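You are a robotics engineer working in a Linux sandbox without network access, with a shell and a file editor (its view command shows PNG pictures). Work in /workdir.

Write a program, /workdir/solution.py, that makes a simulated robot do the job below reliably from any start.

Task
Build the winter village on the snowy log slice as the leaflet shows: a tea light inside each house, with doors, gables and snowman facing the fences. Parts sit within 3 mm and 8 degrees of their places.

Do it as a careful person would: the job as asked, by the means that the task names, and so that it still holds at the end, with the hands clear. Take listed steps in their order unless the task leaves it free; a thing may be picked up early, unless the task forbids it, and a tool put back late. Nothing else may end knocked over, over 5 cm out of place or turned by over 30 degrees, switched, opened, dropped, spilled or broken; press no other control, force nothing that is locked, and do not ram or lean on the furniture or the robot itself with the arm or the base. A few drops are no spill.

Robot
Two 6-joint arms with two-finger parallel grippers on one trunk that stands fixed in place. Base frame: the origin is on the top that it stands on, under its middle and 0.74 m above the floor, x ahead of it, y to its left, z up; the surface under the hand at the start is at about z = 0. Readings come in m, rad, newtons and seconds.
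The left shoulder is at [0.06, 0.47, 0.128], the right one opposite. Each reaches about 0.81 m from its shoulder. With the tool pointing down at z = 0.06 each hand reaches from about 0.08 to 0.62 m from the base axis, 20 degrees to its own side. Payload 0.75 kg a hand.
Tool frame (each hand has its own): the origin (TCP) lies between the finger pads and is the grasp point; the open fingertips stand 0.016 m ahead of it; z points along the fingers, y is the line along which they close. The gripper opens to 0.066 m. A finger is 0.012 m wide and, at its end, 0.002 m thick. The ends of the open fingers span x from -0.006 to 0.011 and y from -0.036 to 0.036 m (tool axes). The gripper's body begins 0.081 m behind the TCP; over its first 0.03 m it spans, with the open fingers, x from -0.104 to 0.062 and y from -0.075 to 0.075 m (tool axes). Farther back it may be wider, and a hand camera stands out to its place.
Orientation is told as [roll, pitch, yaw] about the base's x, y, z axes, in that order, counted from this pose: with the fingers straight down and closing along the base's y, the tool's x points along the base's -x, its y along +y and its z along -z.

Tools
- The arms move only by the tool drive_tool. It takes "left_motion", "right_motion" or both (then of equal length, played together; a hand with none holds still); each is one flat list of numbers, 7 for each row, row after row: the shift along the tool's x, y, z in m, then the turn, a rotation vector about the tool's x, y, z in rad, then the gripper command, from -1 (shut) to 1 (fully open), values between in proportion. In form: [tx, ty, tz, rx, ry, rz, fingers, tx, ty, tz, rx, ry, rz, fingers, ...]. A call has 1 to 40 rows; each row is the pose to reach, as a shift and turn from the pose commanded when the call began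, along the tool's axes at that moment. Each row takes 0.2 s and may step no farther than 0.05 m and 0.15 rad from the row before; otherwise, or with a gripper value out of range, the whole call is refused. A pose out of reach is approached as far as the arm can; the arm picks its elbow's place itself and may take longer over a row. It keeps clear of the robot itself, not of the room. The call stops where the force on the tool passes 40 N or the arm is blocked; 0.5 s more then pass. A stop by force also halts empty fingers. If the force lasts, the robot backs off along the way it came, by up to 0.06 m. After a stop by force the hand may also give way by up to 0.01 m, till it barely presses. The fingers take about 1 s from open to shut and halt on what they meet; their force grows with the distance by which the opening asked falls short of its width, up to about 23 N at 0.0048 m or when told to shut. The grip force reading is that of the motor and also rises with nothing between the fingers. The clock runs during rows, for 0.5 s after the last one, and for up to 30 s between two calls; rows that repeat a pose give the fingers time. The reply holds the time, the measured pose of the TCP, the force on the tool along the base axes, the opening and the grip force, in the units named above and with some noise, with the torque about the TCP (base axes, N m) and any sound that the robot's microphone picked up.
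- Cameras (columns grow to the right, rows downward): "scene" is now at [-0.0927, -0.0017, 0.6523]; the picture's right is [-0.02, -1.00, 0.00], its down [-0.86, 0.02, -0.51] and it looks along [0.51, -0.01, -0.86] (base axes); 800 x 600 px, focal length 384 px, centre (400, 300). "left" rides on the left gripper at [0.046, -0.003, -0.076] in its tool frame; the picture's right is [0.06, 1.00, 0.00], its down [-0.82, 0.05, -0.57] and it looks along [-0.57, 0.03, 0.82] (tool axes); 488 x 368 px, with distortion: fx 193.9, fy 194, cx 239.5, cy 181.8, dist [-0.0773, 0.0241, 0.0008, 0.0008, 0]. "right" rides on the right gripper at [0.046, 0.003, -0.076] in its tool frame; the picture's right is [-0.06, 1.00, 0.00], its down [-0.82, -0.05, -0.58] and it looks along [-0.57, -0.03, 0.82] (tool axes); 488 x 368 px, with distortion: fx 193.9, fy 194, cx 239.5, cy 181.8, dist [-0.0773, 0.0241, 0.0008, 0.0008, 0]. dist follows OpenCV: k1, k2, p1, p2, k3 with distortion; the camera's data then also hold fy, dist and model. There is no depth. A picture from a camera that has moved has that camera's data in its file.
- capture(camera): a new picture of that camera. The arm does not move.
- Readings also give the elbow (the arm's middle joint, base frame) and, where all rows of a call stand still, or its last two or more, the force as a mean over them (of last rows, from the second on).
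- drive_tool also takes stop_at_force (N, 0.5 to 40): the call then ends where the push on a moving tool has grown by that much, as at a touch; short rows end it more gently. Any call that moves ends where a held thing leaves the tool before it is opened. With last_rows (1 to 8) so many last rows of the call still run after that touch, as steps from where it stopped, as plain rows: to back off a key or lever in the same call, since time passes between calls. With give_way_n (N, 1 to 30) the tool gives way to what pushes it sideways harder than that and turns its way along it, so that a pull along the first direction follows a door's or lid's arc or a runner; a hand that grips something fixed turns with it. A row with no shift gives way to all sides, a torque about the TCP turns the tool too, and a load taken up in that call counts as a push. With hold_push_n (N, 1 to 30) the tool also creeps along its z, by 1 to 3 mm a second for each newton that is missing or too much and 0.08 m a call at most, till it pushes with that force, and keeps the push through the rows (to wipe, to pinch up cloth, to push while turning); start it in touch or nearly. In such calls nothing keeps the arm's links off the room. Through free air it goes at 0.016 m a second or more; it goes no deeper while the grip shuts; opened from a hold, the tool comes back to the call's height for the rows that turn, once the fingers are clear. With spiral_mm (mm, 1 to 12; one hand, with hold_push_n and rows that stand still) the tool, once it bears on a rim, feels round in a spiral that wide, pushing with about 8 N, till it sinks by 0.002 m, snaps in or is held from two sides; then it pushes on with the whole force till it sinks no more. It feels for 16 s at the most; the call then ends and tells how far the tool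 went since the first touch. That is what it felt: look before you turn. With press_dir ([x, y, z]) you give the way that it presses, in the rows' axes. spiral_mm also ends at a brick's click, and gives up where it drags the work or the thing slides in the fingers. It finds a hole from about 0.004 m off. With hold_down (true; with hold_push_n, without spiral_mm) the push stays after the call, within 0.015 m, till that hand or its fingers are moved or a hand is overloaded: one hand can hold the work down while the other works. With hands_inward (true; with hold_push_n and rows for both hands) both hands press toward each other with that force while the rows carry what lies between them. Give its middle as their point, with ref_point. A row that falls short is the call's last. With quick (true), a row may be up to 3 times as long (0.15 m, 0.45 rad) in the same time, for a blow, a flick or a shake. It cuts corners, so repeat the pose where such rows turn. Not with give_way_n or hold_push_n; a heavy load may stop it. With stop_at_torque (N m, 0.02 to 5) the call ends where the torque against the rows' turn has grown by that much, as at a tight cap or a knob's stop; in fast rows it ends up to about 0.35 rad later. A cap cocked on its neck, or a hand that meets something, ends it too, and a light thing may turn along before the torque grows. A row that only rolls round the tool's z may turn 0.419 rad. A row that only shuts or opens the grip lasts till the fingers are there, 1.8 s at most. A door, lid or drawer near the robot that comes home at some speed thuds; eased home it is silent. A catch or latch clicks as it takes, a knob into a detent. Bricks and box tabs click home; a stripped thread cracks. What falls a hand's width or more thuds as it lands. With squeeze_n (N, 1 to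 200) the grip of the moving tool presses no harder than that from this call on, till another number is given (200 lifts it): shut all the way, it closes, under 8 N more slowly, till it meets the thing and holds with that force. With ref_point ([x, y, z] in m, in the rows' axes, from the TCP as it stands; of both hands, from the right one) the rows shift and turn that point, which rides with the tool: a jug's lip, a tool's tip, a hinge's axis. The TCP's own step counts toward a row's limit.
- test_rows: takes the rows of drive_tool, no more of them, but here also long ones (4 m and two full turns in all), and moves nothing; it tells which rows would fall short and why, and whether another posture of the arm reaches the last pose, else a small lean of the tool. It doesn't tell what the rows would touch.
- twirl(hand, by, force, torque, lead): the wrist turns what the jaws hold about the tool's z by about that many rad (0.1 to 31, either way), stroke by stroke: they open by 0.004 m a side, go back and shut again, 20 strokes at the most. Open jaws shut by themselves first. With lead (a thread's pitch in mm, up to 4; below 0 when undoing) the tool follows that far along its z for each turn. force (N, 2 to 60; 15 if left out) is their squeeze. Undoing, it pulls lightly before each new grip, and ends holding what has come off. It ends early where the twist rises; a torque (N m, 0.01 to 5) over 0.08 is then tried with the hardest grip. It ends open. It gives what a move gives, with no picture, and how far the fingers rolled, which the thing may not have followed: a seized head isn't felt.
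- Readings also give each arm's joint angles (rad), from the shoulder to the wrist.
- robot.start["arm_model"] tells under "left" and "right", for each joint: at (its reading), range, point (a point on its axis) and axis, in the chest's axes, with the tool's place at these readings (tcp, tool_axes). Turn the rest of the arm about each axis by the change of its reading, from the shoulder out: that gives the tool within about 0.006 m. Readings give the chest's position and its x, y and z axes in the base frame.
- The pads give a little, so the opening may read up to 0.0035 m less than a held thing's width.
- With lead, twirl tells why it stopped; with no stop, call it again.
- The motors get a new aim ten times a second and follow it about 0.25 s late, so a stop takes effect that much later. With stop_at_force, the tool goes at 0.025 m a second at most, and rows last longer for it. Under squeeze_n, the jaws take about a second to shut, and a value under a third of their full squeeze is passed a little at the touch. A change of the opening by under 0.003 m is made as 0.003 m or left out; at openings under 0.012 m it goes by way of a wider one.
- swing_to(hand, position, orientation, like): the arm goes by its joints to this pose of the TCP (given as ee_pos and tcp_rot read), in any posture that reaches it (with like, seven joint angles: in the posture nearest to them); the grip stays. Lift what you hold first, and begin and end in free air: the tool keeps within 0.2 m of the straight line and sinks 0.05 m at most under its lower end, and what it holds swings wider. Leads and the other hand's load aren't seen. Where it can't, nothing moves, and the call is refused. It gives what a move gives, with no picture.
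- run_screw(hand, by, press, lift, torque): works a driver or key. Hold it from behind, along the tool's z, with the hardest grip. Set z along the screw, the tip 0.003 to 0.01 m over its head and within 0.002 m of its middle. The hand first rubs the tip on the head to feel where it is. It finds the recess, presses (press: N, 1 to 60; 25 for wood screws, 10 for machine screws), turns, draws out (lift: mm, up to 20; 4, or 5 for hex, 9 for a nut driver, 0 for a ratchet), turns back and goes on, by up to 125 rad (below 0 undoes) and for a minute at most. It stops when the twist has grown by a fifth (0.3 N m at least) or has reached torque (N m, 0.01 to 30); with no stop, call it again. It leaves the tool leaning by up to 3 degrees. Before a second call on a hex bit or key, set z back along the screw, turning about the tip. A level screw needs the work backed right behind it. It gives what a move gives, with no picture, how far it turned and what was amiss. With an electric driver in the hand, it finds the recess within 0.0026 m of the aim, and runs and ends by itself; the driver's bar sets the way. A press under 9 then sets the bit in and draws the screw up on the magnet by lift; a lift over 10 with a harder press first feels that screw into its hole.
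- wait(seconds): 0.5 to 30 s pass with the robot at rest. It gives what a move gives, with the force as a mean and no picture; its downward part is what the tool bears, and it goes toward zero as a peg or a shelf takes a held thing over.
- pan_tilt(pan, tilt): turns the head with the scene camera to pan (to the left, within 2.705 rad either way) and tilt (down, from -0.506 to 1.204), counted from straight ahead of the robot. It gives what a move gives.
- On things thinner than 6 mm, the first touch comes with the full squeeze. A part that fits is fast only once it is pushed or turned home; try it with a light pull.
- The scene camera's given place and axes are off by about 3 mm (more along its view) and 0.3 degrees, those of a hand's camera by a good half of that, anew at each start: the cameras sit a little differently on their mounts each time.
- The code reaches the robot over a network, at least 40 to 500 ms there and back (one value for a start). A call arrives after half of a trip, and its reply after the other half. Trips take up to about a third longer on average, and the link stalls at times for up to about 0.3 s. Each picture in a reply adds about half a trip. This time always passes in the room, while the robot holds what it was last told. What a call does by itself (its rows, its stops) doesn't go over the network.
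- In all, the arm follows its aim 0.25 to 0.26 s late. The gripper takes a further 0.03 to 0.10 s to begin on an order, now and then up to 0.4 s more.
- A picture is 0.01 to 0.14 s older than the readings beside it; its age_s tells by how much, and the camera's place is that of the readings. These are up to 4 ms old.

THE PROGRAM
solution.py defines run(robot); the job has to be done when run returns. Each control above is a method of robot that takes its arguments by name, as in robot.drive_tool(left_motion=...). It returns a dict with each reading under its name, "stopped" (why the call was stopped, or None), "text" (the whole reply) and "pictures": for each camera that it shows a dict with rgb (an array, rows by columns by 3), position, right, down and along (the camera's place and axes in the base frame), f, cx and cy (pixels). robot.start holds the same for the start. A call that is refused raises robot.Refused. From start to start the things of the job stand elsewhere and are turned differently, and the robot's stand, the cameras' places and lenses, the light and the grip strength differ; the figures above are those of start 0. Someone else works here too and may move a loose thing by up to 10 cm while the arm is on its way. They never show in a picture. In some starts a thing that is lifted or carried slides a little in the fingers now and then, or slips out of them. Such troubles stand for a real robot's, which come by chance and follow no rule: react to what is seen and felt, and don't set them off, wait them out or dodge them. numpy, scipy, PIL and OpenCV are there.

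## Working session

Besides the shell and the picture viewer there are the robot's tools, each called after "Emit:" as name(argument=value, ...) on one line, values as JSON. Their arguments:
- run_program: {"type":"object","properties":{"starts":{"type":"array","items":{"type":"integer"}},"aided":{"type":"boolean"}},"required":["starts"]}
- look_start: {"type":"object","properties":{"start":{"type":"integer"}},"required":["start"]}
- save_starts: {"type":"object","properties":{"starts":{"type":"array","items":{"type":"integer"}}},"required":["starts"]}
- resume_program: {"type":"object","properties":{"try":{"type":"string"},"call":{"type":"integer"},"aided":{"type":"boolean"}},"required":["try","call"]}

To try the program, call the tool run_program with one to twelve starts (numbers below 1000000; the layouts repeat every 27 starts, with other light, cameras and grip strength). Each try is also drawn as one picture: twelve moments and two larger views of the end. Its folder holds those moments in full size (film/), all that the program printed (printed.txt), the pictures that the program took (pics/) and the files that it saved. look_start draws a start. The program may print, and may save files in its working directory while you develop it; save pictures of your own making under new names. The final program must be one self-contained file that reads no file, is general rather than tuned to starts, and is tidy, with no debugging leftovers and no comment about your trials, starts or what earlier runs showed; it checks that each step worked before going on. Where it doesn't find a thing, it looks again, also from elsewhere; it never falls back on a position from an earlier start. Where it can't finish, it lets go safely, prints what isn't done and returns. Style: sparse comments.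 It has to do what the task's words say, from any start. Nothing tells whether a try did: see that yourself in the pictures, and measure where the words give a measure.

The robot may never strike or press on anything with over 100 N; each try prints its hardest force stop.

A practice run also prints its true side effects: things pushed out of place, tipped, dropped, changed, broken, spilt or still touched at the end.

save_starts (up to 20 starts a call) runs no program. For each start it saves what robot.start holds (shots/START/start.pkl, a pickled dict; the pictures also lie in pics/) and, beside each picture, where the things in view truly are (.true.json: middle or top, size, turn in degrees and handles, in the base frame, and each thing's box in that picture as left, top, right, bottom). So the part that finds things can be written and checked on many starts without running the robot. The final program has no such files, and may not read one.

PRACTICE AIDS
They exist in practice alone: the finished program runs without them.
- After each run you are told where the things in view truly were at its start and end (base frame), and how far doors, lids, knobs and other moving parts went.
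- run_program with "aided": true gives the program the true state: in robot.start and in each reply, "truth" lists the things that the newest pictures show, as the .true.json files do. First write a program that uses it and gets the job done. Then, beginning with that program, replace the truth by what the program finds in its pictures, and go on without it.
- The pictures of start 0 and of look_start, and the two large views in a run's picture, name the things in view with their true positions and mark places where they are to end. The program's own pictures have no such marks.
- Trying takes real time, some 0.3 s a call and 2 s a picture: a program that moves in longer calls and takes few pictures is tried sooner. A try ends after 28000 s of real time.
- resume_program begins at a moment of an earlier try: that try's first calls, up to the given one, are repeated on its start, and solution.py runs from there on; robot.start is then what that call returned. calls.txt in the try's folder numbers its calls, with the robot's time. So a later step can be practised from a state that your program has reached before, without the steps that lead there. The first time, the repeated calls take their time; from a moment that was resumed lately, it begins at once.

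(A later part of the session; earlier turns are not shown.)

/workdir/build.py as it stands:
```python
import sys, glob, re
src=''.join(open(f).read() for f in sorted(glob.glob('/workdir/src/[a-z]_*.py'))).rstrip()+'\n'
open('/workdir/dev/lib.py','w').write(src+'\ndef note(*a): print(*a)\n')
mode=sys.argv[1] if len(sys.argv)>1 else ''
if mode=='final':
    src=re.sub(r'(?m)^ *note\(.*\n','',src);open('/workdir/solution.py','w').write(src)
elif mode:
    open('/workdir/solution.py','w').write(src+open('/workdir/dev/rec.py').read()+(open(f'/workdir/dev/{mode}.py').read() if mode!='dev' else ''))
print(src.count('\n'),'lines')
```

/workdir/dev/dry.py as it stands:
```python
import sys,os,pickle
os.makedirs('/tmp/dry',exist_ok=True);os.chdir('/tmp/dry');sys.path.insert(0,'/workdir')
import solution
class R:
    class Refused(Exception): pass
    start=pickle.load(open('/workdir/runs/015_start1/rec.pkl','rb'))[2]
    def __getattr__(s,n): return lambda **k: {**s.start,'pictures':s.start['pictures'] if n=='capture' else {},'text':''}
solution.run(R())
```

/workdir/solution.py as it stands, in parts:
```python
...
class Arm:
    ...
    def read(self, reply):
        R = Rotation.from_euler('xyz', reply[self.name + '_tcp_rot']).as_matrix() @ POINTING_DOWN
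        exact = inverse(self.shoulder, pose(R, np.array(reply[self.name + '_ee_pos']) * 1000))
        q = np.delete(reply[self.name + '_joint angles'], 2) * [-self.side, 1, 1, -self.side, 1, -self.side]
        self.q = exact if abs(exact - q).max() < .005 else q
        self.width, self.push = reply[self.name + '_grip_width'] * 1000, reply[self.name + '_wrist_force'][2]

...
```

```bash
cd /workdir; python build.py x3; timeout 100 python dev/dry.py | tail -2; python build.py x8; python -c "import ast;ast.parse(open('solution.py').read())"
```

```text
2002 lines
END calls 157 wall 46 in calls 0

2002 lines
```

Emit:
run_program(starts=[111,112,113,115,117,118,143,146])

```text
start 111: the program ran to its end; ended at 1754 s after 964 calls; force stops 0; side effects: none; picture: runs/026_start111/film.png
truly, at the start (base frame, m): snowy log slice middle [0.33, 0.0, 0.027], turned -90.0 degrees; battery tea light middle [0.199, 0.419, 0.018], turned 119.0 degrees; red cottage middle [0.458, 0.354, 0.035], turned -24.0 degrees; red gabled roof middle [0.451, -0.353, 0.032], turned -91.0 degrees; battery tea light middle [0.14, 0.275, 0.018], turned 149.0 degrees; white chapel middle [0.42, 0.272, 0.035], turned -170.0 degrees; white gabled roof middle [0.42, -0.265, 0.032], turned -100.0 degrees; battery tea light middle [0.127, 0.173, 0.018], turned -149.0 degrees; blue cottage middle [0.286, 0.344, 0.035], turned 105.0 degrees; blue gabled roof middle [0.348, -0.331, 0.032], turned 88.0 degrees; clock tower middle [0.446, 0.182, 0.058], turned 168.0 degrees; tower spire middle [0.449, -0.192, 0.041], turned -86.0 degrees; green village fir middle [0.278, 0.27, 0.055], turned -67.0 degrees; green village fir middle [0.348, 0.2, 0.055], turned -105.0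 degrees; teal village fir middle [0.32, -0.27, 0.043], turned -90.0 degrees; picket fence middle [0.21, -0.255, 0.029], turned -90.0 degrees
truly, at the end (base frame, m): snowy log slice middle [0.33, 0.001, 0.027], turned -90.0 degrees; red cottage middle [0.349, 0.088, 0.059], turned -90.0 degrees; red gabled roof middle [0.349, 0.088, 0.095], turned -90.0 degrees; white chapel middle [0.388, 0.012, 0.059], turned -89.0 degrees; white gabled roof middle [0.388, 0.013, 0.095], turned -89.0 degrees; blue cottage middle [0.346, -0.094, 0.059], turned -91.0 degrees; blue gabled roof middle [0.346, -0.094, 0.095], turned 89.0 degrees; clock tower middle [0.396, -0.042, 0.078], turned 180.0 degrees; tower spire middle [0.396, -0.042, 0.143], turned -1.0 degrees; green village fir middle [0.293, 0.113, 0.075], turned 73.0 degrees; green village fir middle [0.405, 0.068, 0.075], turned -114.0 degrees; teal village fir middle [0.286, -0.107, 0.063], turned 109.0 degrees; picket fence middle [0.256, -0.046, 0.049], turned -90.0 degrees; picket fence middle [0.257, 0.049, 0.049], turned -90.0 degrees; little snowman middle [0.308, 0.023, 0.06], turned -90.0 degrees; model street lantern middle [0.312, -0.029, 0.069], turned 133.0 degrees
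[965] clutter 260
END calls 965 wall 2289 in calls 2141

start 112: the program ran to its end; ended at 1692 s after 885 calls; force stops 0; side effects: none; picture: runs/026_start112/film.png
truly, at the start (base frame, m): snowy log slice middle [0.33, 0.0, 0.027], turned -90.0 degrees; battery tea light middle [0.131, 0.297, 0.018], turned 23.0 degrees; red cottage middle [0.489, 0.393, 0.031], turned 85.0 degrees; red gabled roof middle [0.44, -0.418, 0.026], turned -97.0 degrees; battery tea light middle [0.209, 0.269, 0.03], turned -179.0 degrees; white chapel middle [0.395, 0.304, 0.035], turned 101.0 degrees; white gabled roof middle [0.404, -0.316, 0.032], turned -114.0 degrees; battery tea light middle [0.177, 0.0, 0.03], turned -18.0 degrees; blue cottage middle [0.295, 0.34, 0.035], turned -154.0 degrees; blue gabled roof middle [0.32, -0.355, 0.032], turned -10.0 degrees; clock tower middle [0.385, 0.187, 0.058], turned -61.0 degrees; tower spire middle [0.386, -0.19, 0.041], turned -94.0 degrees; green village fir middle [0.32, 0.275, 0.055], turned -90.0 degrees; green village fir middle [0.31, 0.205, 0.055], turned -90.0 degrees; teal village fir middle [0.293, -0.28, 0.043], turned -31.0 degrees; picket fence middle [0.21, -0.255, 0.029], turned -90.0 degrees
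truly, at the end (base frame, m): snowy log slice middle [0.33, 0.0, 0.027], turned -90.0 degrees; red cottage middle [0.348, 0.088, 0.059], turned -90.0 degrees; red gabled roof middle [0.349, 0.089, 0.095], turned 90.0 degrees; white chapel middle [0.388, 0.011, 0.059], turned -90.0 degrees; white gabled roof middle [0.388, 0.011, 0.095], turned 90.0 degrees; blue cottage middle [0.347, -0.094, 0.059], turned -90.0 degrees; blue gabled roof middle [0.347, -0.094, 0.095], turned 90.0 degrees; clock tower middle [0.397, -0.042, 0.078], turned -90.0 degrees; tower spire middle [0.397, -0.042, 0.143], turned 89.0 degrees; green village fir middle [0.405, 0.067, 0.075], turned -120.0 degrees; green village fir middle [0.293, 0.112, 0.075], turned 4.0 degrees; teal village fir middle [0.286, -0.108, 0.063], turned -12.0 degrees; picket fence middle [0.256, -0.048, 0.049], turned 90.0 degrees; picket fence middle [0.256, 0.048, 0.049], turned -90.0 degrees; little snowman middle [0.307, 0.022, 0.06], turned -90.0 degrees; model street lantern middle [0.312, -0.031, 0.069], turned -44.0 degrees
[886] clutter 304
END calls 886 wall 2336 in calls 2151

start 113: the program did not end by itself; ended at 1218 s after 743 calls; force stops 0; side effects: none; picture: runs/026_start113/film.png
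truly, at the start (base frame, m): snowy log slice middle [0.33, 0.0, 0.027], turned -90.0 degrees; battery tea light middle [0.206, 0.396, 0.03], turned 132.0 degrees; red cottage middle [0.38, 0.25, 0.035], turned 167.0 degrees; red gabled roof middle [0.44, -0.371, 0.032], turned 68.0 degrees; battery tea light middle [0.235, 0.242, 0.03], turned -92.0 degrees; white chapel middle [0.468, 0.261, 0.035], turned -99.0 degrees; white gabled roof middle [0.42, -0.265, 0.032], turned -100.0 degrees; battery tea light middle [0.127, 0.252, 0.018], turned 149.0 degrees; blue cottage middle [0.333, 0.384, 0.035], turned 54.0 degrees; blue gabled roof middle [0.32, -0.355, 0.032], turned -10.0 degrees; clock tower middle [0.425, 0.195, 0.058], turned -90.0 degrees; tower spire middle [0.418, -0.188, 0.041], turned -130.0 degrees; green village fir middle [0.3, 0.305, 0.055], turned 153.0 degrees; green village fir middle [0.31, 0.205, 0.055], turned -90.0 degrees; teal village fir middle [0.32, -0.27, 0.043], turned -90.0 degrees; picket fence middle [0.21, -0.255, 0.029], turned -90.0 degrees
truly, at the end (base frame, m): snowy log slice middle [0.33, 0.0, 0.027], turned -90.0 degrees; red cottage middle [0.348, 0.088, 0.059], turned -90.0 degrees; red gabled roof middle [0.348, 0.088, 0.095], turned 90.0 degrees; white chapel middle [0.388, 0.012, 0.059], turned -90.0 degrees; white gabled roof middle [0.388, 0.012, 0.095], turned -90.0 degrees; blue cottage middle [0.346, -0.094, 0.059], turned -89.0 degrees; blue gabled roof middle [0.347, -0.093, 0.095], turned 91.0 degrees; clock tower middle [0.396, -0.042, 0.078], turned -90.0 degrees; tower spire middle [0.396, -0.042, 0.143], turned -90.0 degrees; green village fir middle [0.404, 0.068, 0.075], turned 129.0 degrees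; green village fir middle [0.292, 0.112, 0.075], turned 116.0 degrees; teal village fir middle [0.286, -0.108, 0.063], turned 137.0 degrees; picket fence middle [0.211, -0.255, 0.029], turned -90.0 degrees; picket fence middle [0.257, 0.048, 0.049], turned -90.0 degrees; little snowman middle [0.308, 0.022, 0.06], turned -89.0 degrees; model street lantern middle [0.312, -0.03, 0.069], turned -57.0 degrees

start 115: the program ran to its end; ended at 1858 s after 1054 calls; force stops 0; side effects: none; picture: runs/026_start115/film.png
truly, at the start (base frame, m): snowy log slice middle [0.33, 0.0, 0.027], turned -90.0 degrees; battery tea light middle [0.146, 0.312, 0.024], turned 150.0 degrees; red cottage middle [0.473, 0.375, 0.035], turned -35.0 degrees; red gabled roof middle [0.463, -0.371, 0.032], turned -18.0 degrees; battery tea light middle [0.242, 0.381, 0.03], turned 160.0 degrees; white chapel middle [0.45, 0.253, 0.035], turned 111.0 degrees; white gabled roof middle [0.383, -0.42, 0.027], turned -155.0 degrees; battery tea light middle [0.18, 0.002, 0.03], turned -119.0 degrees; blue cottage middle [0.32, 0.355, 0.035], turned -82.0 degrees; blue gabled roof middle [0.288, -0.415, 0.027], turned -68.0 degrees; clock tower middle [0.425, 0.195, 0.058], turned -90.0 degrees; tower spire middle [0.365, -0.189, 0.041], turned -156.0 degrees; green village fir middle [0.271, 0.282, 0.055], turned -22.0 degrees; green village fir middle [0.36, 0.208, 0.055], turned -29.0 degrees; teal village fir middle [0.326, -0.304, 0.043], turned 71.0 degrees; picket fence middle [0.21, -0.255, 0.029], turned -90.0 degrees
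truly, at the end (base frame, m): snowy log slice middle [0.33, 0.0, 0.027], turned -90.0 degrees; red cottage middle [0.349, 0.089, 0.059], turned -90.0 degrees; red gabled roof middle [0.349, 0.089, 0.095], turned 90.0 degrees; white chapel middle [0.388, 0.012, 0.059], turned -90.0 degrees; white gabled roof middle [0.388, 0.013, 0.095], turned 90.0 degrees; blue cottage middle [0.347, -0.093, 0.059], turned -90.0 degrees; blue gabled roof middle [0.347, -0.093, 0.095], turned 90.0 degrees; clock tower middle [0.396, -0.042, 0.078], turned 180.0 degrees; tower spire middle [0.397, -0.042, 0.143], turned -91.0 degrees; green village fir middle [0.405, 0.068, 0.075], turned -34.0 degrees; green village fir middle [0.292, 0.112, 0.075], turned -178.0 degrees; teal village fir middle [0.286, -0.108, 0.063], turned -60.0 degrees; picket fence middle [0.256, 0.049, 0.049], turned 90.0 degrees; picket fence middle [0.278, -0.065, 0.044], turned -100.0 degrees; little snowman middle [0.308, 0.022, 0.06], turned -89.0 degrees; model street lantern middle [0.312, -0.03, 0.069], turned -96.0 degrees
[1055] clutter 289
END calls 1055 wall 2388 in calls 2152

start 117: the program ran to its end; ended at 2412 s after 1134 calls; force stops 0; side effects: none; picture: runs/026_start117/film.png
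truly, at the start (base frame, m): snowy log slice middle [0.33, 0.0, 0.027], turned -90.0 degrees; battery tea light middle [0.17, 0.312, 0.03], turned 22.0 degrees; red cottage middle [0.403, 0.388, 0.035], turned 55.0 degrees; red gabled roof middle [0.449, -0.349, 0.032], turned -53.0 degrees; battery tea light middle [0.242, 0.268, 0.03], turned -70.0 degrees; white chapel middle [0.461, 0.272, 0.035], turned -142.0 degrees; white gabled roof middle [0.42, -0.265, 0.032], turned -100.0 degrees; battery tea light middle [0.17, -0.075, 0.03], turned 79.0 degrees; blue cottage middle [0.479, 0.362, 0.035], turned 103.0 degrees; blue gabled roof middle [0.303, -0.382, 0.032], turned 97.0 degrees; clock tower middle [0.346, 0.193, 0.058], turned -23.0 degrees; tower spire middle [0.43, -0.185, 0.041], turned -70.0 degrees; green village fir middle [0.277, 0.367, 0.055], turned 94.0 degrees; green village fir middle [0.283, 0.198, 0.055], turned 167.0 degrees; teal village fir middle [0.362, -0.349, 0.043], turned 109.0 degrees; picket fence middle [0.21, -0.255, 0.029], turned -90.0 degrees
truly, at the end (base frame, m): snowy log slice middle [0.33, 0.0, 0.027], turned -90.0 degrees; red cottage middle [0.347, 0.088, 0.059], turned -90.0 degrees; red gabled roof middle [0.347, 0.088, 0.095], turned 90.0 degrees; white chapel middle [0.387, 0.012, 0.059], turned -90.0 degrees; white gabled roof middle [0.387, 0.011, 0.095], turned -90.0 degrees; blue cottage middle [0.347, -0.094, 0.059], turned -90.0 degrees; blue gabled roof middle [0.347, -0.093, 0.095], turned -90.0 degrees; clock tower middle [0.396, -0.041, 0.078], turned 1.0 degrees; tower spire middle [0.396, -0.041, 0.143], turned -89.0 degrees; green village fir middle [0.292, 0.112, 0.075], turned -116.0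 degrees; green village fir middle [0.404, 0.068, 0.075], turned -12.0 degrees; teal village fir middle [0.286, -0.107, 0.063], turned -45.0 degrees; picket fence middle [0.256, -0.047, 0.049], turned -90.0 degrees; picket fence middle [0.256, 0.049, 0.049], turned -90.0 degrees; little snowman middle [0.307, 0.022, 0.06], turned -90.0 degrees; model street lantern middle [0.312, -0.029, 0.069], turned -100.0 degrees
[1135] clutter 235
END calls 1135 wall 2961 in calls 2712

start 118: the program ran to its end; ended at 1786 s after 883 calls; force stops 0; side effects: none; picture: runs/026_start118/film.png
truly, at the start (base frame, m): snowy log slice middle [0.33, 0.0, 0.027], turned -90.0 degrees; battery tea light middle [0.192, 0.363, 0.03], turned 145.0 degrees; red cottage middle [0.4, 0.359, 0.035], turned -66.0 degrees; red gabled roof middle [0.448, -0.421, 0.026], turned -84.0 degrees; battery tea light middle [0.164, 0.023, 0.03], turned -66.0 degrees; white chapel middle [0.491, 0.364, 0.032], turned 127.0 degrees; white gabled roof middle [0.458, -0.286, 0.032], turned -88.0 degrees; battery tea light middle [0.166, 0.189, 0.03], turned -120.0 degrees; blue cottage middle [0.292, 0.382, 0.035], turned 139.0 degrees; blue gabled roof middle [0.301, -0.334, 0.032], turned 155.0 degrees; clock tower middle [0.386, 0.207, 0.058], turned 85.0 degrees; tower spire middle [0.382, -0.186, 0.041], turned -174.0 degrees; green village fir middle [0.434, 0.281, 0.055], turned 21.0 degrees; green village fir middle [0.31, 0.205, 0.055], turned -90.0 degrees; teal village fir middle [0.395, -0.242, 0.043], turned -122.0 degrees; picket fence middle [0.21, -0.255, 0.029], turned -90.0 degrees
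truly, at the end (base frame, m): snowy log slice middle [0.33, 0.0, 0.027], turned -90.0 degrees; red cottage middle [0.348, 0.088, 0.059], turned -90.0 degrees; red gabled roof middle [0.349, 0.088, 0.095], turned 90.0 degrees; white chapel middle [0.388, 0.013, 0.059], turned -90.0 degrees; white gabled roof middle [0.389, 0.013, 0.095], turned -89.0 degrees; blue cottage middle [0.347, -0.094, 0.059], turned -90.0 degrees; blue gabled roof middle [0.347, -0.093, 0.095], turned -90.0 degrees; clock tower middle [0.396, -0.042, 0.078], turned 0.0 degrees; tower spire middle [0.397, -0.042, 0.143], turned 180.0 degrees; green village fir middle [0.292, 0.112, 0.075], turned 63.0 degrees; green village fir middle [0.404, 0.068, 0.075], turned 109.0 degrees; teal village fir middle [0.286, -0.108, 0.063], turned 96.0 degrees; picket fence middle [0.256, -0.048, 0.049], turned -90.0 degrees; picket fence middle [0.256, 0.048, 0.049], turned -90.0 degrees; little snowman middle [0.307, 0.022, 0.06], turned -89.0 degrees; model street lantern middle [0.312, -0.03, 0.069], turned -114.0 degrees
[884] clutter 224
END calls 884 wall 2338 in calls 2149

start 143: the program ran to its end; ended at 1712 s after 971 calls; force stops 0; side effects: none; picture: runs/026_start143/film.png
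truly, at the start (base frame, m): snowy log slice middle [0.33, 0.0, 0.027], turned -90.0 degrees; battery tea light middle [0.188, 0.391, 0.03], turned 42.0 degrees; red cottage middle [0.495, 0.351, 0.032], turned 148.0 degrees; red gabled roof middle [0.464, -0.367, 0.032], turned 42.0 degrees; battery tea light middle [0.178, 0.279, 0.03], turned 169.0 degrees; white chapel middle [0.502, 0.251, 0.03], turned -169.0 degrees; white gabled roof middle [0.479, -0.264, 0.032], turned -144.0 degrees; battery tea light middle [0.264, 0.433, 0.017], turned 179.0 degrees; blue cottage middle [0.353, 0.357, 0.035], turned 77.0 degrees; blue gabled roof middle [0.274, -0.366, 0.032], turned 133.0 degrees; clock tower middle [0.425, 0.195, 0.058], turned -90.0 degrees; tower spire middle [0.397, -0.201, 0.041], turned -14.0 degrees; green village fir middle [0.289, 0.282, 0.055], turned -104.0 degrees; green village fir middle [0.36, 0.203, 0.055], turned 98.0 degrees; teal village fir middle [0.32, -0.27, 0.043], turned -90.0 degrees; picket fence middle [0.21, -0.255, 0.029], turned -90.0 degrees
truly, at the end (base frame, m): snowy log slice middle [0.33, 0.0, 0.027], turned -90.0 degrees; red cottage middle [0.348, 0.089, 0.059], turned -90.0 degrees; red gabled roof middle [0.349, 0.089, 0.095], turned -90.0 degrees; white chapel middle [0.389, 0.013, 0.059], turned -90.0 degrees; white gabled roof middle [0.389, 0.013, 0.095], turned -90.0 degrees; blue cottage middle [0.347, -0.094, 0.059], turned -90.0 degrees; blue gabled roof middle [0.346, -0.094, 0.095], turned 90.0 degrees; clock tower middle [0.396, -0.041, 0.078], turned -90.0 degrees; tower spire middle [0.396, -0.041, 0.143], turned 90.0 degrees; green village fir middle [0.292, 0.112, 0.075], turned -128.0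 degrees; green village fir middle [0.405, 0.068, 0.075], turned 98.0 degrees; teal village fir middle [0.286, -0.108, 0.063], turned 165.0 degrees; picket fence middle [0.256, -0.048, 0.049], turned 90.0 degrees; picket fence middle [0.256, 0.049, 0.049], turned -90.0 degrees; little snowman middle [0.308, 0.022, 0.06], turned -87.0 degrees; model street lantern middle [0.312, -0.03, 0.069], turned -56.0 degrees
[972] clutter 278
END calls 972 wall 2284 in calls 2066

start 146: the program ran to its end; ended at 2458 s after 1241 calls; force stops 0; side effects: none; picture: runs/026_start146/film.png
truly, at the start (base frame, m): snowy log slice middle [0.33, 0.0, 0.027], turned -90.0 degrees; battery tea light middle [0.143, 0.328, 0.024], turned -68.0 degrees; red cottage middle [0.497, 0.363, 0.031], turned -42.0 degrees; red gabled roof middle [0.501, -0.405, 0.025], turned 170.0 degrees; battery tea light middle [0.134, 0.201, 0.018], turned -112.0 degrees; white chapel middle [0.398, 0.277, 0.035], turned 136.0 degrees; white gabled roof middle [0.42, -0.265, 0.032], turned -100.0 degrees; battery tea light middle [0.163, 0.129, 0.03], turned 16.0 degrees; blue cottage middle [0.333, 0.372, 0.035], turned 54.0 degrees; blue gabled roof middle [0.307, -0.399, 0.032], turned 66.0 degrees; clock tower middle [0.425, 0.195, 0.058], turned -90.0 degrees; tower spire middle [0.43, -0.185, 0.041], turned -70.0 degrees; green village fir middle [0.275, 0.266, 0.055], turned -135.0 degrees; green village fir middle [0.28, 0.201, 0.055], turned 9.0 degrees; teal village fir middle [0.284, -0.296, 0.043], turned 170.0 degrees; picket fence middle [0.21, -0.255, 0.029], turned -90.0 degrees
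truly, at the end (base frame, m): snowy log slice middle [0.33, 0.0, 0.027], turned -90.0 degrees; red cottage middle [0.349, 0.089, 0.059], turned -90.0 degrees; red gabled roof middle [0.349, 0.088, 0.095], turned -90.0 degrees; white chapel middle [0.389, 0.013, 0.059], turned -90.0 degrees; white gabled roof middle [0.389, 0.013, 0.095], turned -91.0 degrees; blue cottage middle [0.346, -0.093, 0.059], turned -90.0 degrees; blue gabled roof middle [0.347, -0.093, 0.095], turned -90.0 degrees; clock tower middle [0.397, -0.042, 0.078], turned 0.0 degrees; tower spire middle [0.397, -0.041, 0.143], turned -2.0 degrees; green village fir middle [0.292, 0.112, 0.075], turned -156.0 degrees; green village fir middle [0.404, 0.068, 0.075], turned -157.0 degrees; teal village fir middle [0.286, -0.108, 0.063], turned 12.0 degrees; picket fence middle [0.257, 0.049, 0.049], turned 90.0 degrees; picket fence middle [0.256, -0.048, 0.049], turned -90.0 degrees; little snowman middle [0.308, 0.022, 0.06], turned -87.0 degrees; model street lantern middle [0.312, -0.03, 0.069], turned 120.0 degrees
[1242] clutter 286
END calls 1242 wall 2911 in calls 2637
```

```bash
cd /workdir; tail -3 runs/026_start113/log.txt | cut -c1-200; cat runs/026_start113/printed.txt | tail -5; dmesg 2>/dev/null | tail -3; cat > dev/dr.py <<'E'
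import re,glob,sys
for f in sorted(glob.glob(f'/workdir/runs/{sys.argv[1]}*/log.txt')):
    print('==',f.split('/')[-2],end='');on=False
    for l in open(f):
        l=l.strip();m=re.match(r'\[(\d+)\] DROP ([a-z ]+) <(\S+) (\S+) (\S+)',l)
        if m: print(f'\n{m[1]} DROP {m[2]}',end=' ');on=True;last=''
        m=re.match(r'\[(\d+)\] found ([a-z ]+) <(\S+) (\S+) (\S+) yaw \S+ tilt (\S+)>',l)
        if m and int(m[1])>60: print(f'found {m[2]} {float(m[3]):.0f},{float(m[4]):.0f},{float(m[5]):.0f}/{float(m[6]):.0f}',end=' ')
        m=re.match(r'\[(\d+)\] PLAN \d+ [a-z ]+ (\S+) (\w+)',l)
        if m and on: print(f"{'F' if m[3]=='True' else 'D'}{float(m[2]):.0f}",end=' ')
        m=re.match(r'\[(\d+)\]',l);n=m[1] if m else n if 'n' in dir() else 0
        if l.startswith('Setback') and 'slipped out' not in l: print(f'{{{n} {l[9:60]}}}',end=' ');on=True
        if 'PECK' in l and on: print('p',end=' ');last='p'
        if 'SEATED' in l and on and globals().get('last')=='p': print('S',end=' ');on=False;last=''
        if 'Error' in l: print(l)
    print()
E
python dev/dr.py 026
```

```text
[706] 
[710] find village 0.60 <328.3 -0.7 42.0 yaw -0.2 tilt 0.0>
[744] find village 0.58 <328.5 -0.4 42.3 yaw -0.1 tilt 0.0>
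== 026_start111{88 a pose is out of reach} F8 {127 no free way for the hand} F8 {165 a pose is out of reach} F7 F5 p S 
369 DROP red roof found red roof 427,-326,12/0 F8 F3 p S 
548 DROP green fir found green fir 404,94,42/0 F9 F6 p S 
691 DROP lamp found lamp 323,-11,49/88 D31 D23 F9 F3 p S 
865 DROP fence found fence 238,-145,12/0 F5 F2 p S 
== 026_start112
261 DROP white roof found white roof 466,-162,38/136 D27 D26 D24 D21 F5 F3 p S 
401 DROP tower found tower 386,183,25/90 D22 D10 F4 F3 p S 
530 DROP green fir found green fir 315,1,66/104 F6 F4 p S 
784 DROP fence found fence 207,-256,12/0 F4 F3 p S 
== 026_start113
125 DROP red house found red house 371,242,59/180 found green fir 283,209,36/104 D28 D24 F8 F5 p S 
263 DROP blue house found blue house 508,-32,31/79 D28 D24 F8 F5 p S 
366 DROP red roof found red roof 413,-199,17/9 found spire 395,-162,12/0 F12 F3 p S 
704 DROP fence 
== 026_start115
72 DROP tea light found tea light 352,218,12/0 found green fir 303,208,35/102 F3 F2 p S {137 the tea light is no longer where it was} found tea light 77,319,0/0 F5 F3 p S 
302 DROP red roof found red roof 424,-217,41/138 D28 D26 D22 D20 F5 F3 p S {457 stopped in row 5 (right hand): the held thing left } found blue roof 286,-437,29/136 D22 D19 F3 F2 p p p S 
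582 DROP tower found tower 443,172,26/90 F7 {629 stopped in row 6 (left hand): the held thing left t} found tower 441,175,25/90 F9 F5 p S 
912 DROP fence found fence 262,-63,44/90 {952 no way to move the fence} found fence 262,-63,45/92 {987 no way to move the fence} found fence 262,-63,44/90 {1018 no way to move the fence} found fence 262,-63,44/92 
== 026_start117{156 the white house is no longer where it was} found white house 403,301,12/0 F4 F2 p S 
272 DROP red roof {326 the red roof is not to be seen} found red roof 473,-182,35/85 D20 D18 F5 F3 p S 
573 DROP green fir found green fir 333,224,37/105 D23 D22 {623 stopped in row 5 (left hand): the held thing left t} found green fir 325,225,40/105 D26 D24 F7 F5 p S 
723 DROP teal fir found teal fir 294,-247,33/108 D21 {769 the hand has met something} D24 D22 F8 F5 p S 
954 DROP fence found fence 261,-58,43/91 {994 no way to move the fence} found fence 260,-58,43/92 {1021 no way to move the fence} found fence 260,-58,43/90 D47 D32 F20 F6 p S 
== 026_start118
137 DROP red house found red house 408,272,36/90 found green fir 474,266,25/105 F9 F5 p S {217 the white house is no longer where it was} found white house 550,333,-0/0 F4 F2 p S 
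369 DROP white roof found white roof 456,-130,12/0 F5 F3 p S 
478 DROP tower found tower 413,182,26/90 F7 F5 p S 
753 DROP fence found fence 220,-338,21/0 F4 F2 p S 
== 026_start143
323 DROP blue roof found blue roof 270,-367,12/0 F3 F2 p p S 
534 DROP teal fir found teal fir 306,-194,31/102 found lamp 318,-201,44/114 F18 F5 p S 
689 DROP snowman {749 the snowman is not to be seen} found snowman 337,-44,59/99 D30 D13 F4 F3 p S 
868 DROP fence found fence 210,-245,18/20 F5 F2 p S 
== 026_start146{89 the tea light is no longer where it was} found tea light 102,270,0/0 F5 F3 p S 
321 DROP blue roof found blue roof 373,-204,12/0 F11 F2 p S 
399 DROP tower found tower 458,95,25/90 F7 F5 {449 stopped in row 5 (left hand): the held thing left t} found tower 464,108,24/90 D31 D22 F7 F5 p S 
629 DROP teal fir found blue house 350,-117,67/90 found teal fir 284,-294,12/0 found blue roof 334,-166,44/120 D12 D8 F3 F2 p S {839 the lamp is not to be seen} {903 the lamp is not to be seen} {959 the lamp is not to be seen} found lamp 320,-205,27/88 F8 F3 p S 
1140 DROP fence found fence 261,-198,12/0 F4 F2 p S 
```

```bash
cd /workdir && wc -l src/*.py && ls dev | head -100 && cat build.py
```

```text
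   102 src/a_geom.py
   262 src/b_models.py
   439 src/c_vision.py
   223 src/d_arm.py
   140 src/e_space.py
   188 src/f_grasp.py
   239 src/g_scene.py
   409 src/h_job.py
  2002 total
__pycache__
b1.py
b2.py
c1.py
c2.py
c3.py
cache.py
cache2.py
cache3.py
calfit0.py
ch.py
d1.py
d2.py
d3.py
d4.py
d5.py
dr.py
dry.py
dry2.py
dv.py
e1.py
e2.py
e3.py
ed.py
f2.py
f3.py
f4.py
f5.py
f6.py
f7.py
f8.py
fr.py
g1.py
g2.py
g3.py
gt.py
h1.py
h2.py
h3.py
h4.py
h5.py
h6.py
kin0.py
lg.sh
lib.py
m1.py
m10.py
m11.py
m12.py
m13.py
m14.py
m15.py
m16.py
m2.py
m3.py
m4.py
m5.py
m6.py
m7.py
m8.py
m9.py
meas0.py
names.py
o9.py
old.py
ov.py
ovs.py
p1.py
p10.py
p11.py
p2.py
p3.py
p4.py
p9.py
pk.py
pk2.py
py
q.py
r.sh
raw.py
rec.py
se.py
sl.py
slicefit0.py
sn1.py
sn10.py
sn11.py
sn2.py
sn3.py
sn4.py
sn5.py
sn6.py
sn7.py
sn8.py
sn9.py
st.py
sv.py
t1.py
t10.py
t11.py
import sys, glob, re
src=''.join(open(f).read() for f in sorted(glob.glob('/workdir/src/[a-z]_*.py'))).rstrip()+'\n'
open('/workdir/dev/lib.py','w').write(src+'\ndef note(*a): print(*a)\n')
mode=sys.argv[1] if len(sys.argv)>1 else ''
if mode=='final':
    src=re.sub(r'(?m)^ *note\(.*\n','',src);open('/workdir/solution.py','w').write(src)
elif mode:
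    open('/workdir/solution.py','w').write(src+open('/workdir/dev/rec.py').read()+(open(f'/workdir/dev/{mode}.py').read() if mode!='dev' else ''))
print(src.count('\n'),'lines')
```

```bash
cd /workdir && sed -n 1,520p src/h_job.py
```

```text
# ---------------------------------------------------------------- the job

# Target (x, y on the hand's own side), distance, heading and pitch of the looks around.
TOUR = np.array([(330, 0, 270, -30, 10), (330, 20, 250, -110, 20), (320, 30, 240, 55, 0), (380, 340, 280, 90, 18),
                 (380, 320, 300, 0, 25), (370, 300, 290, -85, 28), (330, 320, 280, -175, 15), (170, 230, 260, -130, 10)])
HOVER, PECKS, PATIENCE, MOST_MOVES = 4, 9, 10, 250


class Job:
    def __init__(self, robot):
        self.robot, self.scene = robot, Scene()
        self.arms = [Arm(robot, 'left'), Arm(robot, 'right')]
        self.busy, self.head, self.surprises = None, None, []
        self.troubles, self.detours = Counter(), Counter()

    # Getting about

    def travel(self, arm, q, relief=None):
        relief = relief or self.scene.relief()
        if self.busy not in (None, arm):
            self.park(self.busy, relief)
        self.busy = arm
        arm.follow(route(arm, q, relief))
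        if arm.held:
            arm.held.T = arm.tool() @ arm.held.in_hand

    def park(self, arm, relief=None):
        self.travel(arm, arm.pointing_down(300, 430, 220), relief)
        self.busy = None

    # Looking

    def hand_view(self, arm):
        picture = self.robot.capture(camera=arm.name)['pictures'][arm.name]
        view = View(picture, arm.camera(), [apply(arm.tool(), both(FINGER.quads, arm.width))])
        if arm.tint is not None:
            view.classify(arm.tint)
        return view

    def far_view(self, arm):
        """A picture past what the hand holds."""
        view = self.hand_view(arm)
        if arm.held:
            view.block(apply(arm.held.T, arm.held.mesh.solid))
        return view

    def head_view(self):
        picture = self.robot.capture(camera='scene')['pictures']['scene']
        view = View(picture, camera_pose(picture) if self.head is None else self.head)
        view.classify(tint_of([view]))
        if self.head is None:
            self.scene.find_board(view)
            self.head = view.T
        self.scene.find_leaflet(view)
        return view

    def tour(self, arm, relief, vary):
        """Pictures from all around one side. The first tour also calibrates the arm."""
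        shots = []
        for x, y, distance, heading, pitch in TOUR + vary * RANDOM.standard_normal(TOUR.shape) * [50, 50, 15, 25, 6]:
            q = arm.joints(arm.looking([x, y * arm.side, 30], distance + np.arange(0, 121, 20), heading * DEG * arm.side, pitch * DEG))
            q = q[relief.passable(arm, q)]
            if len(q):
                self.travel(arm, q[0], relief)
                shots.append((arm.q, self.far_view(arm)))
        if arm.tint is None:
            self.calibrate(arm, shots)
        return [view for _, view in shots]

    def calibrate(self, arm, shots):
        """Finds the camera's cast and the arm's errors, roughly at first and then once more from there."""
        sightings = {}
        for rough in (4, 0):
            arm.tint = tint_of([view for _, view in shots])
            for q, view in shots:
                view.T, doubt = arm.camera(q), rough / (1 + len(sightings)) + .5
                view.classify(arm.tint)
                seen = align_camera(view, self.scene.fixtures(), spread(*[3 * doubt] * 3, *[doubt] * 3))
                sightings[view] = q, view.T, seen
                if rough or view is shots[-1][1]:
                    arm.calibrate(sightings.values())

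    def survey(self, vary):
        """Finds the parts anew from all around. If some don't show, looks closer at what is not accounted for."""
        scene = self.scene
        for arm in sorted(self.arms, key=lambda arm: arm is not self.busy):
            self.park(arm)
            arm.opening = 0 if arm.held else OPEN
        views = [self.head_view()]
        scene.find_village(views)
        views, self.surprises, high = views + self.surprises, [], scene.relief().flooded()
        for arm in self.arms:
            views += self.tour(arm, high, vary)
            self.park(arm, high)
        scene.update(views)
        if scene.missing() and scene.heaps():
            for spot, side in itertools.product(scene.heaps(), (Z, unit(Z + Y), unit(Z - Y))):
                with suppress(Setback):
                    views.append(self.far_view(self.face(spot, side, high, views)))
            scene.update(views)

    def look_at(self, part, arm):
        """Corrects a part's pose by a new picture, which has to show it about where it was."""
        scene, view, lean = self.scene, self.hand_view(arm), .05 if part.upright else 2
        sigma = spread(2, 2, .4, lean, lean, 3)
        fits = [scene.refit(part, [view], sigma)]
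        if fits[0][1] < .66:
            starts = likely_poses(*part.body, view, shift(part.centre), spread(8, 8, 0, 4 * int(lean), 4 * int(lean), 15))
            fits += [scene.refit(part, [view], sigma, start=start) for start in starts]
        T, share, due = max(fits, key=lambda fit: fit[1] * min(1, fit[2] / fits[0][2]) + .1 * (fit is fits[0]))
        note('look', part.kind, offset(part.T, T, part.mesh.centre) / spread(1, 1, 1, 1, 1, 1), fits[0][1], share, due, view, [(part.mesh, T)], self.scene.bodies(part))
        if share < (.22 if part.faint else .33) and due > 8:
            scene.forget(part)
            self.surprises = [view]
            raise Setback(f'the {part.kind} is no longer where it was')
        part.T = T
        return view

    def face(self, spot, side, relief, views, *without):
        """Brings a hand's camera near a spot, to a new place as far to the given side as can be. Returns that arm."""
        distance, heading, pitch = np.mgrid[130:300:40, 0:360:20, -10:46:18].reshape(3, -1)
        faces, options = np.concatenate([apply(shift(-spot) @ T, m.solid) for m, T in self.scene.bodies(*without)]), []
        for arm in self.arms:
            q = arm.joints(arm.looking(spot, distance, heading * DEG, pitch * DEG))
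            q = q[relief.passable(arm, q)]
            if len(q):
                eyes = arm.camera(q)[:, :3, 3]
                score = unit(eyes - spot) @ side - norm(eyes - spot) / 500 - (cast(faces, eyes - spot)[0] < 1)
                score += .2 * (arm is self.busy) - .4 * sum(norm(eyes - view.T[:3, 3]) < 60 for view in views)
                options.append((score.max(), arm, q[score.argmax()]))
        if not options:
            raise Setback('no place to look from')
        _, arm, q = max(options, key=lambda option: option[0])
        self.travel(arm, q, relief)
        return arm

    def inspect(self, part, spot, side):
        """A close picture of a spot on a part."""
        scene = self.scene
        view = self.look_at(part, self.face(point(part.T, spot), part.T[:3, :3] @ side, scene.relief(), part.views, part))
        for body in scene.bodies(part)[:-3]:
            view.explain(*body)
        part.views.append(view)
        return view

    def orient(self, part):
        """Finds which way a house's door or the snowman's nose points, looking closely from more sides till it is plain."""
        if part.family == 'house':
            turns = shift(part.mesh.centre) @ pose(Rotation.create_group('O').as_matrix()) @ shift(-part.mesh.centre)
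            spot, side, measure, margin = [-24, 0, 18], unit(.5 * Z - X), likeness, 250
        else:
            turns = turn(Z, np.arange(120) * 3 * DEG)
            spot, side, measure, margin = [-12, 0, 42], unit(1.5 * Z - X), face_marks, 2.2
        close = []
        for looks in range(6):
            scores = measure(part.mesh, part.T @ turns, close or part.views)
            best = turns[scores.argmax()]
            rivals = np.trace(inv(best) @ turns, axis1=1, axis2=2) < 3.7
            part.T, scores = part.T @ best, scores - scores.max()
            frontal = [view for view in close if unit(point(inv(part.T), view.T[:3, 3]))[0] < -.25]
            note('orient', part.kind, scores[rivals].max(), part.T, len(frontal))
            if frontal and scores[rivals].max() < -margin or looks == 5:
                break
            other = inv(best) @ turns[rivals][scores[rivals].argmax()] if frontal and looks in (2, 4) else np.eye(4)
            before, view = part.T, self.inspect(part, point(other, spot), other[:3, :3] @ side)
            close = [view] if differ(before, part.T, part) else close + [view]
        part.views, part.oriented = frontal or close, True
        if part.family == 'snowman':
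            part.T = self.scene.refit(part, part.views[-1:], SIGHTING, ())[0]

    def check_hold(self, arm, *expected):
        view, part, tool = self.hand_view(arm), arm.held, arm.tool()
        share = self.scene.fit_hold(part, view, tool, expected)
        if part.oriented and (share < .22 or abs(arm.width - part.width) > 5):
            note('width', arm.width, part.width)
            part.oriented = False
            raise Setback(f'the {part.kind} is not in the fingers as it was')
        if part.family == 'snowman':
            part.T = self.scene.refit(part, [view], SIGHTING, ())[0]
        part.in_hand = rigid(inv(tool) @ part.T)
        return view

    def sight(self, view, index):
        """Fits the village, and the part that this step builds on, to a picture."""
        scene, under = self.scene, STEPS[index][2]
        share = scene.fit_village([view], SIGHTING)
        note('village', twist(scene.village) / spread(1, 1, 1, 1, 1, 1), share)
        if share < .35:
            raise Setback('the log slice is no longer where it was')
        if under is not None:
            base = scene.built[under]
            base.T, share, due = scene.refit(base, [view], spread(.4, .4, .2, .2, .2, .6), CLOSE[1:])
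            if share < .33 and due > 30:
                raise Setback(f'the {base.kind} is no longer in its place')

    def verify(self, index, part):
        """Counts a step as built if its part is seen to sit right; in doubt, from two more sides."""
        scene, sides = self.scene, [unit(Z - X + Y), unit(Z - X - Y)]
        if not part.oriented:
            self.orient(part)
        while True:
            for view in part.views:
                scene.register(view)
            if scene.seated(index, part, part.views):
                scene.built[index] = part
                return True
            if not sides:
                return False
            self.inspect(part, part.mesh.centre, sides.pop() @ part.T[:3, :3])

    # Handling

    def pick(self, plan):
        """Takes a part, unless a close look calls for a new plan."""
        arm, part, planned = plan.arm, plan.part, plan.part.T
        arm.opening = max(plan.opening, 14)
        above = apply(part.T, part.mesh.corners)[:, 2].max() + 25 - (part.T @ plan.grasp)[2, 3]
        high, low = (arm.joints(backed(part.T @ plan.grasp, height)) for height in (max(above, APPROACH), APPROACH))
        self.travel(arm, high if self.scene.relief().passable(arm, high[None])[0] and abs(high - low).max() < .4 else low)
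        view = self.look_at(part, arm)
        if not differ(planned, part.T, part):
            arm.glide(backed(part.T @ plan.grasp, 20), 9)
            arm.settle(backed(part.T @ plan.grasp, 20), PAD, spread(1.5, 1.5, 5, 2, 2, 2), 2)
            view = self.look_at(part, arm)
        goal = part.T @ plan.grasp
        if differ(planned, part.T, part) or self.scene.ground.clearance(apply(backed(goal, APPROACH), HAND_POINTS), 5) < 3:
            part.views, part.oriented = [view], part.symmetry > 1
            return
        arm.glide(backed(goal, 2), 8)
        if norm(arm.settle(shift(.5 * Z) @ goal, PAD, spread(1, 1, 1.2, 1.5, 1.5, 1.5), 4)[:3]) > 4:
            raise Setback(f'the fingers do not get around the {part.kind}')
        arm.grip(0, squeeze_n=part.squeeze)
        missed = twist(inv(arm.tool() @ shift(PAD)) @ goal @ shift(PAD))
        note('grip', part.kind, missed / spread(1, 1, 1, 1, 1, 1), arm.width, plan.width)
        if not -6 < arm.width - plan.width < 3 or arm.width < 1:
            raise Setback(f'the fingers did not close on the {part.kind}')
        part.in_hand = shift(PAD) @ from_twist(missed * [1, 0, 1, 0, 1, 0]) @ shift(-PAD) @ inv(plan.grasp)
        arm.held, part.width, part.holds, part.views = part, arm.width, [part.in_hand], []
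        arm.glide(backed(arm.tool(), 25), 8)
        self.check_hold(arm)

    def let_go(self, arm, opening):
        part = arm.held
        part.T = arm.tool() @ part.in_hand
        arm.grip(max(opening, 14))
        arm.held = part.in_hand = None
        arm.glide(backed(arm.tool(), 15), 5)
        arm.glide(backed(arm.tool(), 30))

    def set_down(self, plan):
        arm, part, ground = plan.arm, plan.part, self.scene.ground
        self.travel(arm, arm.joints(shift(25 * Z) @ plan.target @ inv(part.in_hand)))
        self.check_hold(arm)
        foot, goal = part.in_hand[:3, 3], shift(6 * Z) @ plan.target @ inv(part.in_hand)
        arm.glide(goal, 8)
        arm.settle(goal, foot, spread(3, 3, 2, 1, 1, 3), 2)
        arm.lower(foot, plan.target[2, 3], 10, 2.5)
        self.let_go(arm, plan.release)
        if .5 < plan.target[2, 2] < .99:
            part.T = ground.resting(part.mesh, part.T @ facing(part.T[2, :3]))
        part.T = ground.resting(part.mesh, fitted(*part.body, [self.hand_view(arm)], self.scene.bodies(part), ground)[0])
        part.views, part.oriented = [self.look_at(part, arm)], part.symmetry > 1

    def insert(self, plan, index):
        scene, arm, part = self.scene, plan.arm, plan.part
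        spin, depth = inv(scene.seat(index)[0]) @ plan.target, scene.seat(index)[1]

        def aim(height):
            return scene.seat(index)[0] @ spin @ shift((depth + height) * Z) @ inv(part.in_hand)

        def descend(height, tolerance):
            arm.glide(aim(height + 1.5), 8)
            arm.settle(aim(height), part.in_hand[:3, 3], tolerance, 3)

        self.travel(arm, arm.joints(aim(40 if part.family == 'house' else 25)))
        self.sight(self.check_hold(arm), index)
        if part.family == 'house':
            descend(17, spread(1.2, 1.2, 3, 1, 1, 1))
        force, shakes = (2.5, (.8, 1.1)) if part.squeeze < 10 else (3.2, (1, 1.7))
        for peck in range(PECKS):
            if differ(inv(plan.grasp), part.in_hand, part):
                return arm.follow([raised(arm, arm.q, 20)], 8)
            descend(HOVER, spread(1.5, 1.5, 1.5, .8, .8, .8 if part.symmetry < 24 else 3))
            holds = len(part.holds)
            self.sight(self.check_hold(arm), index)
            if len(part.holds) > holds:
                continue
            foot, aside = part.in_hand[:3, 3], shift(RANDOM.normal(0, .25 * min(peck, 3), 3) * [1, 1, 0])
            left = arm.settle(aside @ aim(-1), foot, spread(.65, .65, .65, 1.5, 1.5, .6 if part.symmetry < 24 else 3), 5, hovering=True)
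            arm.lower(foot, point(aim(0), foot)[2], depth, force, shakes)
            self.sight(self.check_hold(arm, scene.seat(index)[0] @ spin), index)
            off = inv(scene.seat(index)[0]) @ part.T
            note('PECK', part.kind, peck, left / spread(1, 1, 1, 1, 1, 1), point(aim(0), foot)[:2], depth, twist(off @ inv(spin)) / spread(1, 1, 1, 1, 1, 1))
            if off[2, 3] < np.clip(depth - 3.7, 1.3, 3.5 + peck) and tilt_of(off) < 6 * DEG:
                break
        else:
            raise Setback(f'the {part.kind} does not go in')
        self.let_go(arm, plan.release)
        part.views, part.oriented = [self.hand_view(arm)], part.symmetry > 1
        self.sight(part.views[0], index)
        if not self.verify(index, part):
            raise Setback(f'the {part.kind} does not sit in its place')
        arm.awkward.clear()

    # Deciding

    def plan(self, part):
        """The way to the part's seat or, where that is awkward, to a place from which it can be taken better."""
        scene, relief, direct = self.scene, self.scene.relief(part), None
        if part.oriented and part.step is not None and scene.ready(part.step):
            direct = Plan(self.arms, part, scene.seats(part.step, part), np.zeros(part.symmetry), relief, 40, final=True)
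            if direct.cost <= 9:
                return direct
        places, later = resting_poses(self.arms, part, relief, scene.clutter)
        detour = Plan(self.arms, part, places, later + 2.5 * self.detours[part.step], relief, direct.cost if direct and direct.arm else 70)
        return direct if direct and not detour.arm else detour

    def advance(self, index):
        """Takes the part for a step or what lies in its way, or goes on with the one in hand."""
        scene, kind = self.scene, STEPS[index][0]
        parts = [arm.held for arm in self.arms if arm.held]
        if not parts:
            parts = [p for p in scene.loose() if p.kind == kind]
            if not parts:
                raise Setback(f'the {kind} is not to be seen')
            for part in parts:
                if not part.oriented and (part.family == 'house' or part.T[2, 2] > .7):
                    self.orient(part)
                if part.oriented and norm(part.T[:3, 3] - scene.seat(index)[0][:3, 3]) < 8 and self.verify(index, part):
                    return
            parts = scene.in_the_way(index) or parts
            for part in parts:
                part.step = index if part.kind == kind else None
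        plan = min(map(self.plan, parts), key=lambda plan: plan.cost if plan.arm else np.inf)
        if not plan.arm:
            if plan.part.in_hand is None:
                scene.forget(plan.part)
            raise Setback(f'no way to move the {plan.part.kind}')
        note('PLAN', index, kind, plan.cost, plan.final, plan.arm.name, plan.opening, plan.release, plan.part.T @ plan.grasp @ pose(POINTING_DOWN), plan.target @ plan.grasp @ pose(POINTING_DOWN))
        if not plan.arm.held:
            self.pick(plan)
        elif plan.final:
            self.insert(plan, plan.part.step)
        else:
            self.detours[plan.part.step] += 1
            plan.part.rested.append(plan.target)
            self.set_down(plan)

    def withdraw(self, arm):
        """Gets the hand clear after a setback."""
        arm.awkward.append(arm.q)
        with suppress(Setback):
            if not arm.held and arm.opening < 14:
                arm.grip(max(arm.width + 12, 14))
            up = raised(arm, arm.q, 50)
            arm.follow([up if self.scene.ground.passable(arm, up[None], 0)[0] and arm.tool()[2, 3] < 160 else arm.q], 10, rest=4)
        if arm.held and arm.width < 1:
            self.scene.forget(arm.held)
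            arm.held = None

    def give_up(self):
        for arm in self.arms:
            with suppress(Setback):
                if arm.held:
                    arm.held.oriented, arm.held.step = False, None
                    plan = self.plan(arm.held)
                    if plan.arm:
                        self.set_down(plan)
            with suppress(Setback):
                if arm.held:
                    corners = apply(arm.tool() @ arm.held.in_hand, arm.held.mesh.corners)
                    arm.glide(shift((1 - (corners[:, 2] - self.scene.relief().height(corners)).min()) * Z) @ arm.tool())
            with suppress(Setback):
                if arm.held:
                    self.let_go(arm, arm.width + 12)
                self.park(arm)

    def unbuilt(self):
        return [i for i in range(len(STEPS)) if i not in self.scene.built]

    def work(self):
        stale = True
        for _ in range(MOST_MOVES):
            index = (self.unbuilt() + [len(STEPS)])[0]
            try:
                if stale or not self.unbuilt():
                    self.survey(self.troubles[index] > 1)
                    stale = False
                    if not self.unbuilt():
                        return
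                else:
                    self.advance(index)
            except (Setback, ValueError, LookupError, cv2.error) as setback:
                print('Setback:', setback)
                note('' if isinstance(setback, Setback) else 'Error ' + __import__('traceback').format_exc())
                stale = True
                self.troubles[index] += 1
                if self.busy:
                    self.withdraw(self.busy)
                if self.troubles[index] > PATIENCE:
                    break
        self.give_up()


def run(robot):
    job = Job(robot)
    job.work()
    for index in job.unbuilt():
        print(f'Not done: the {STEPS[index][0]} ({STEPS[index][1]}).')
```

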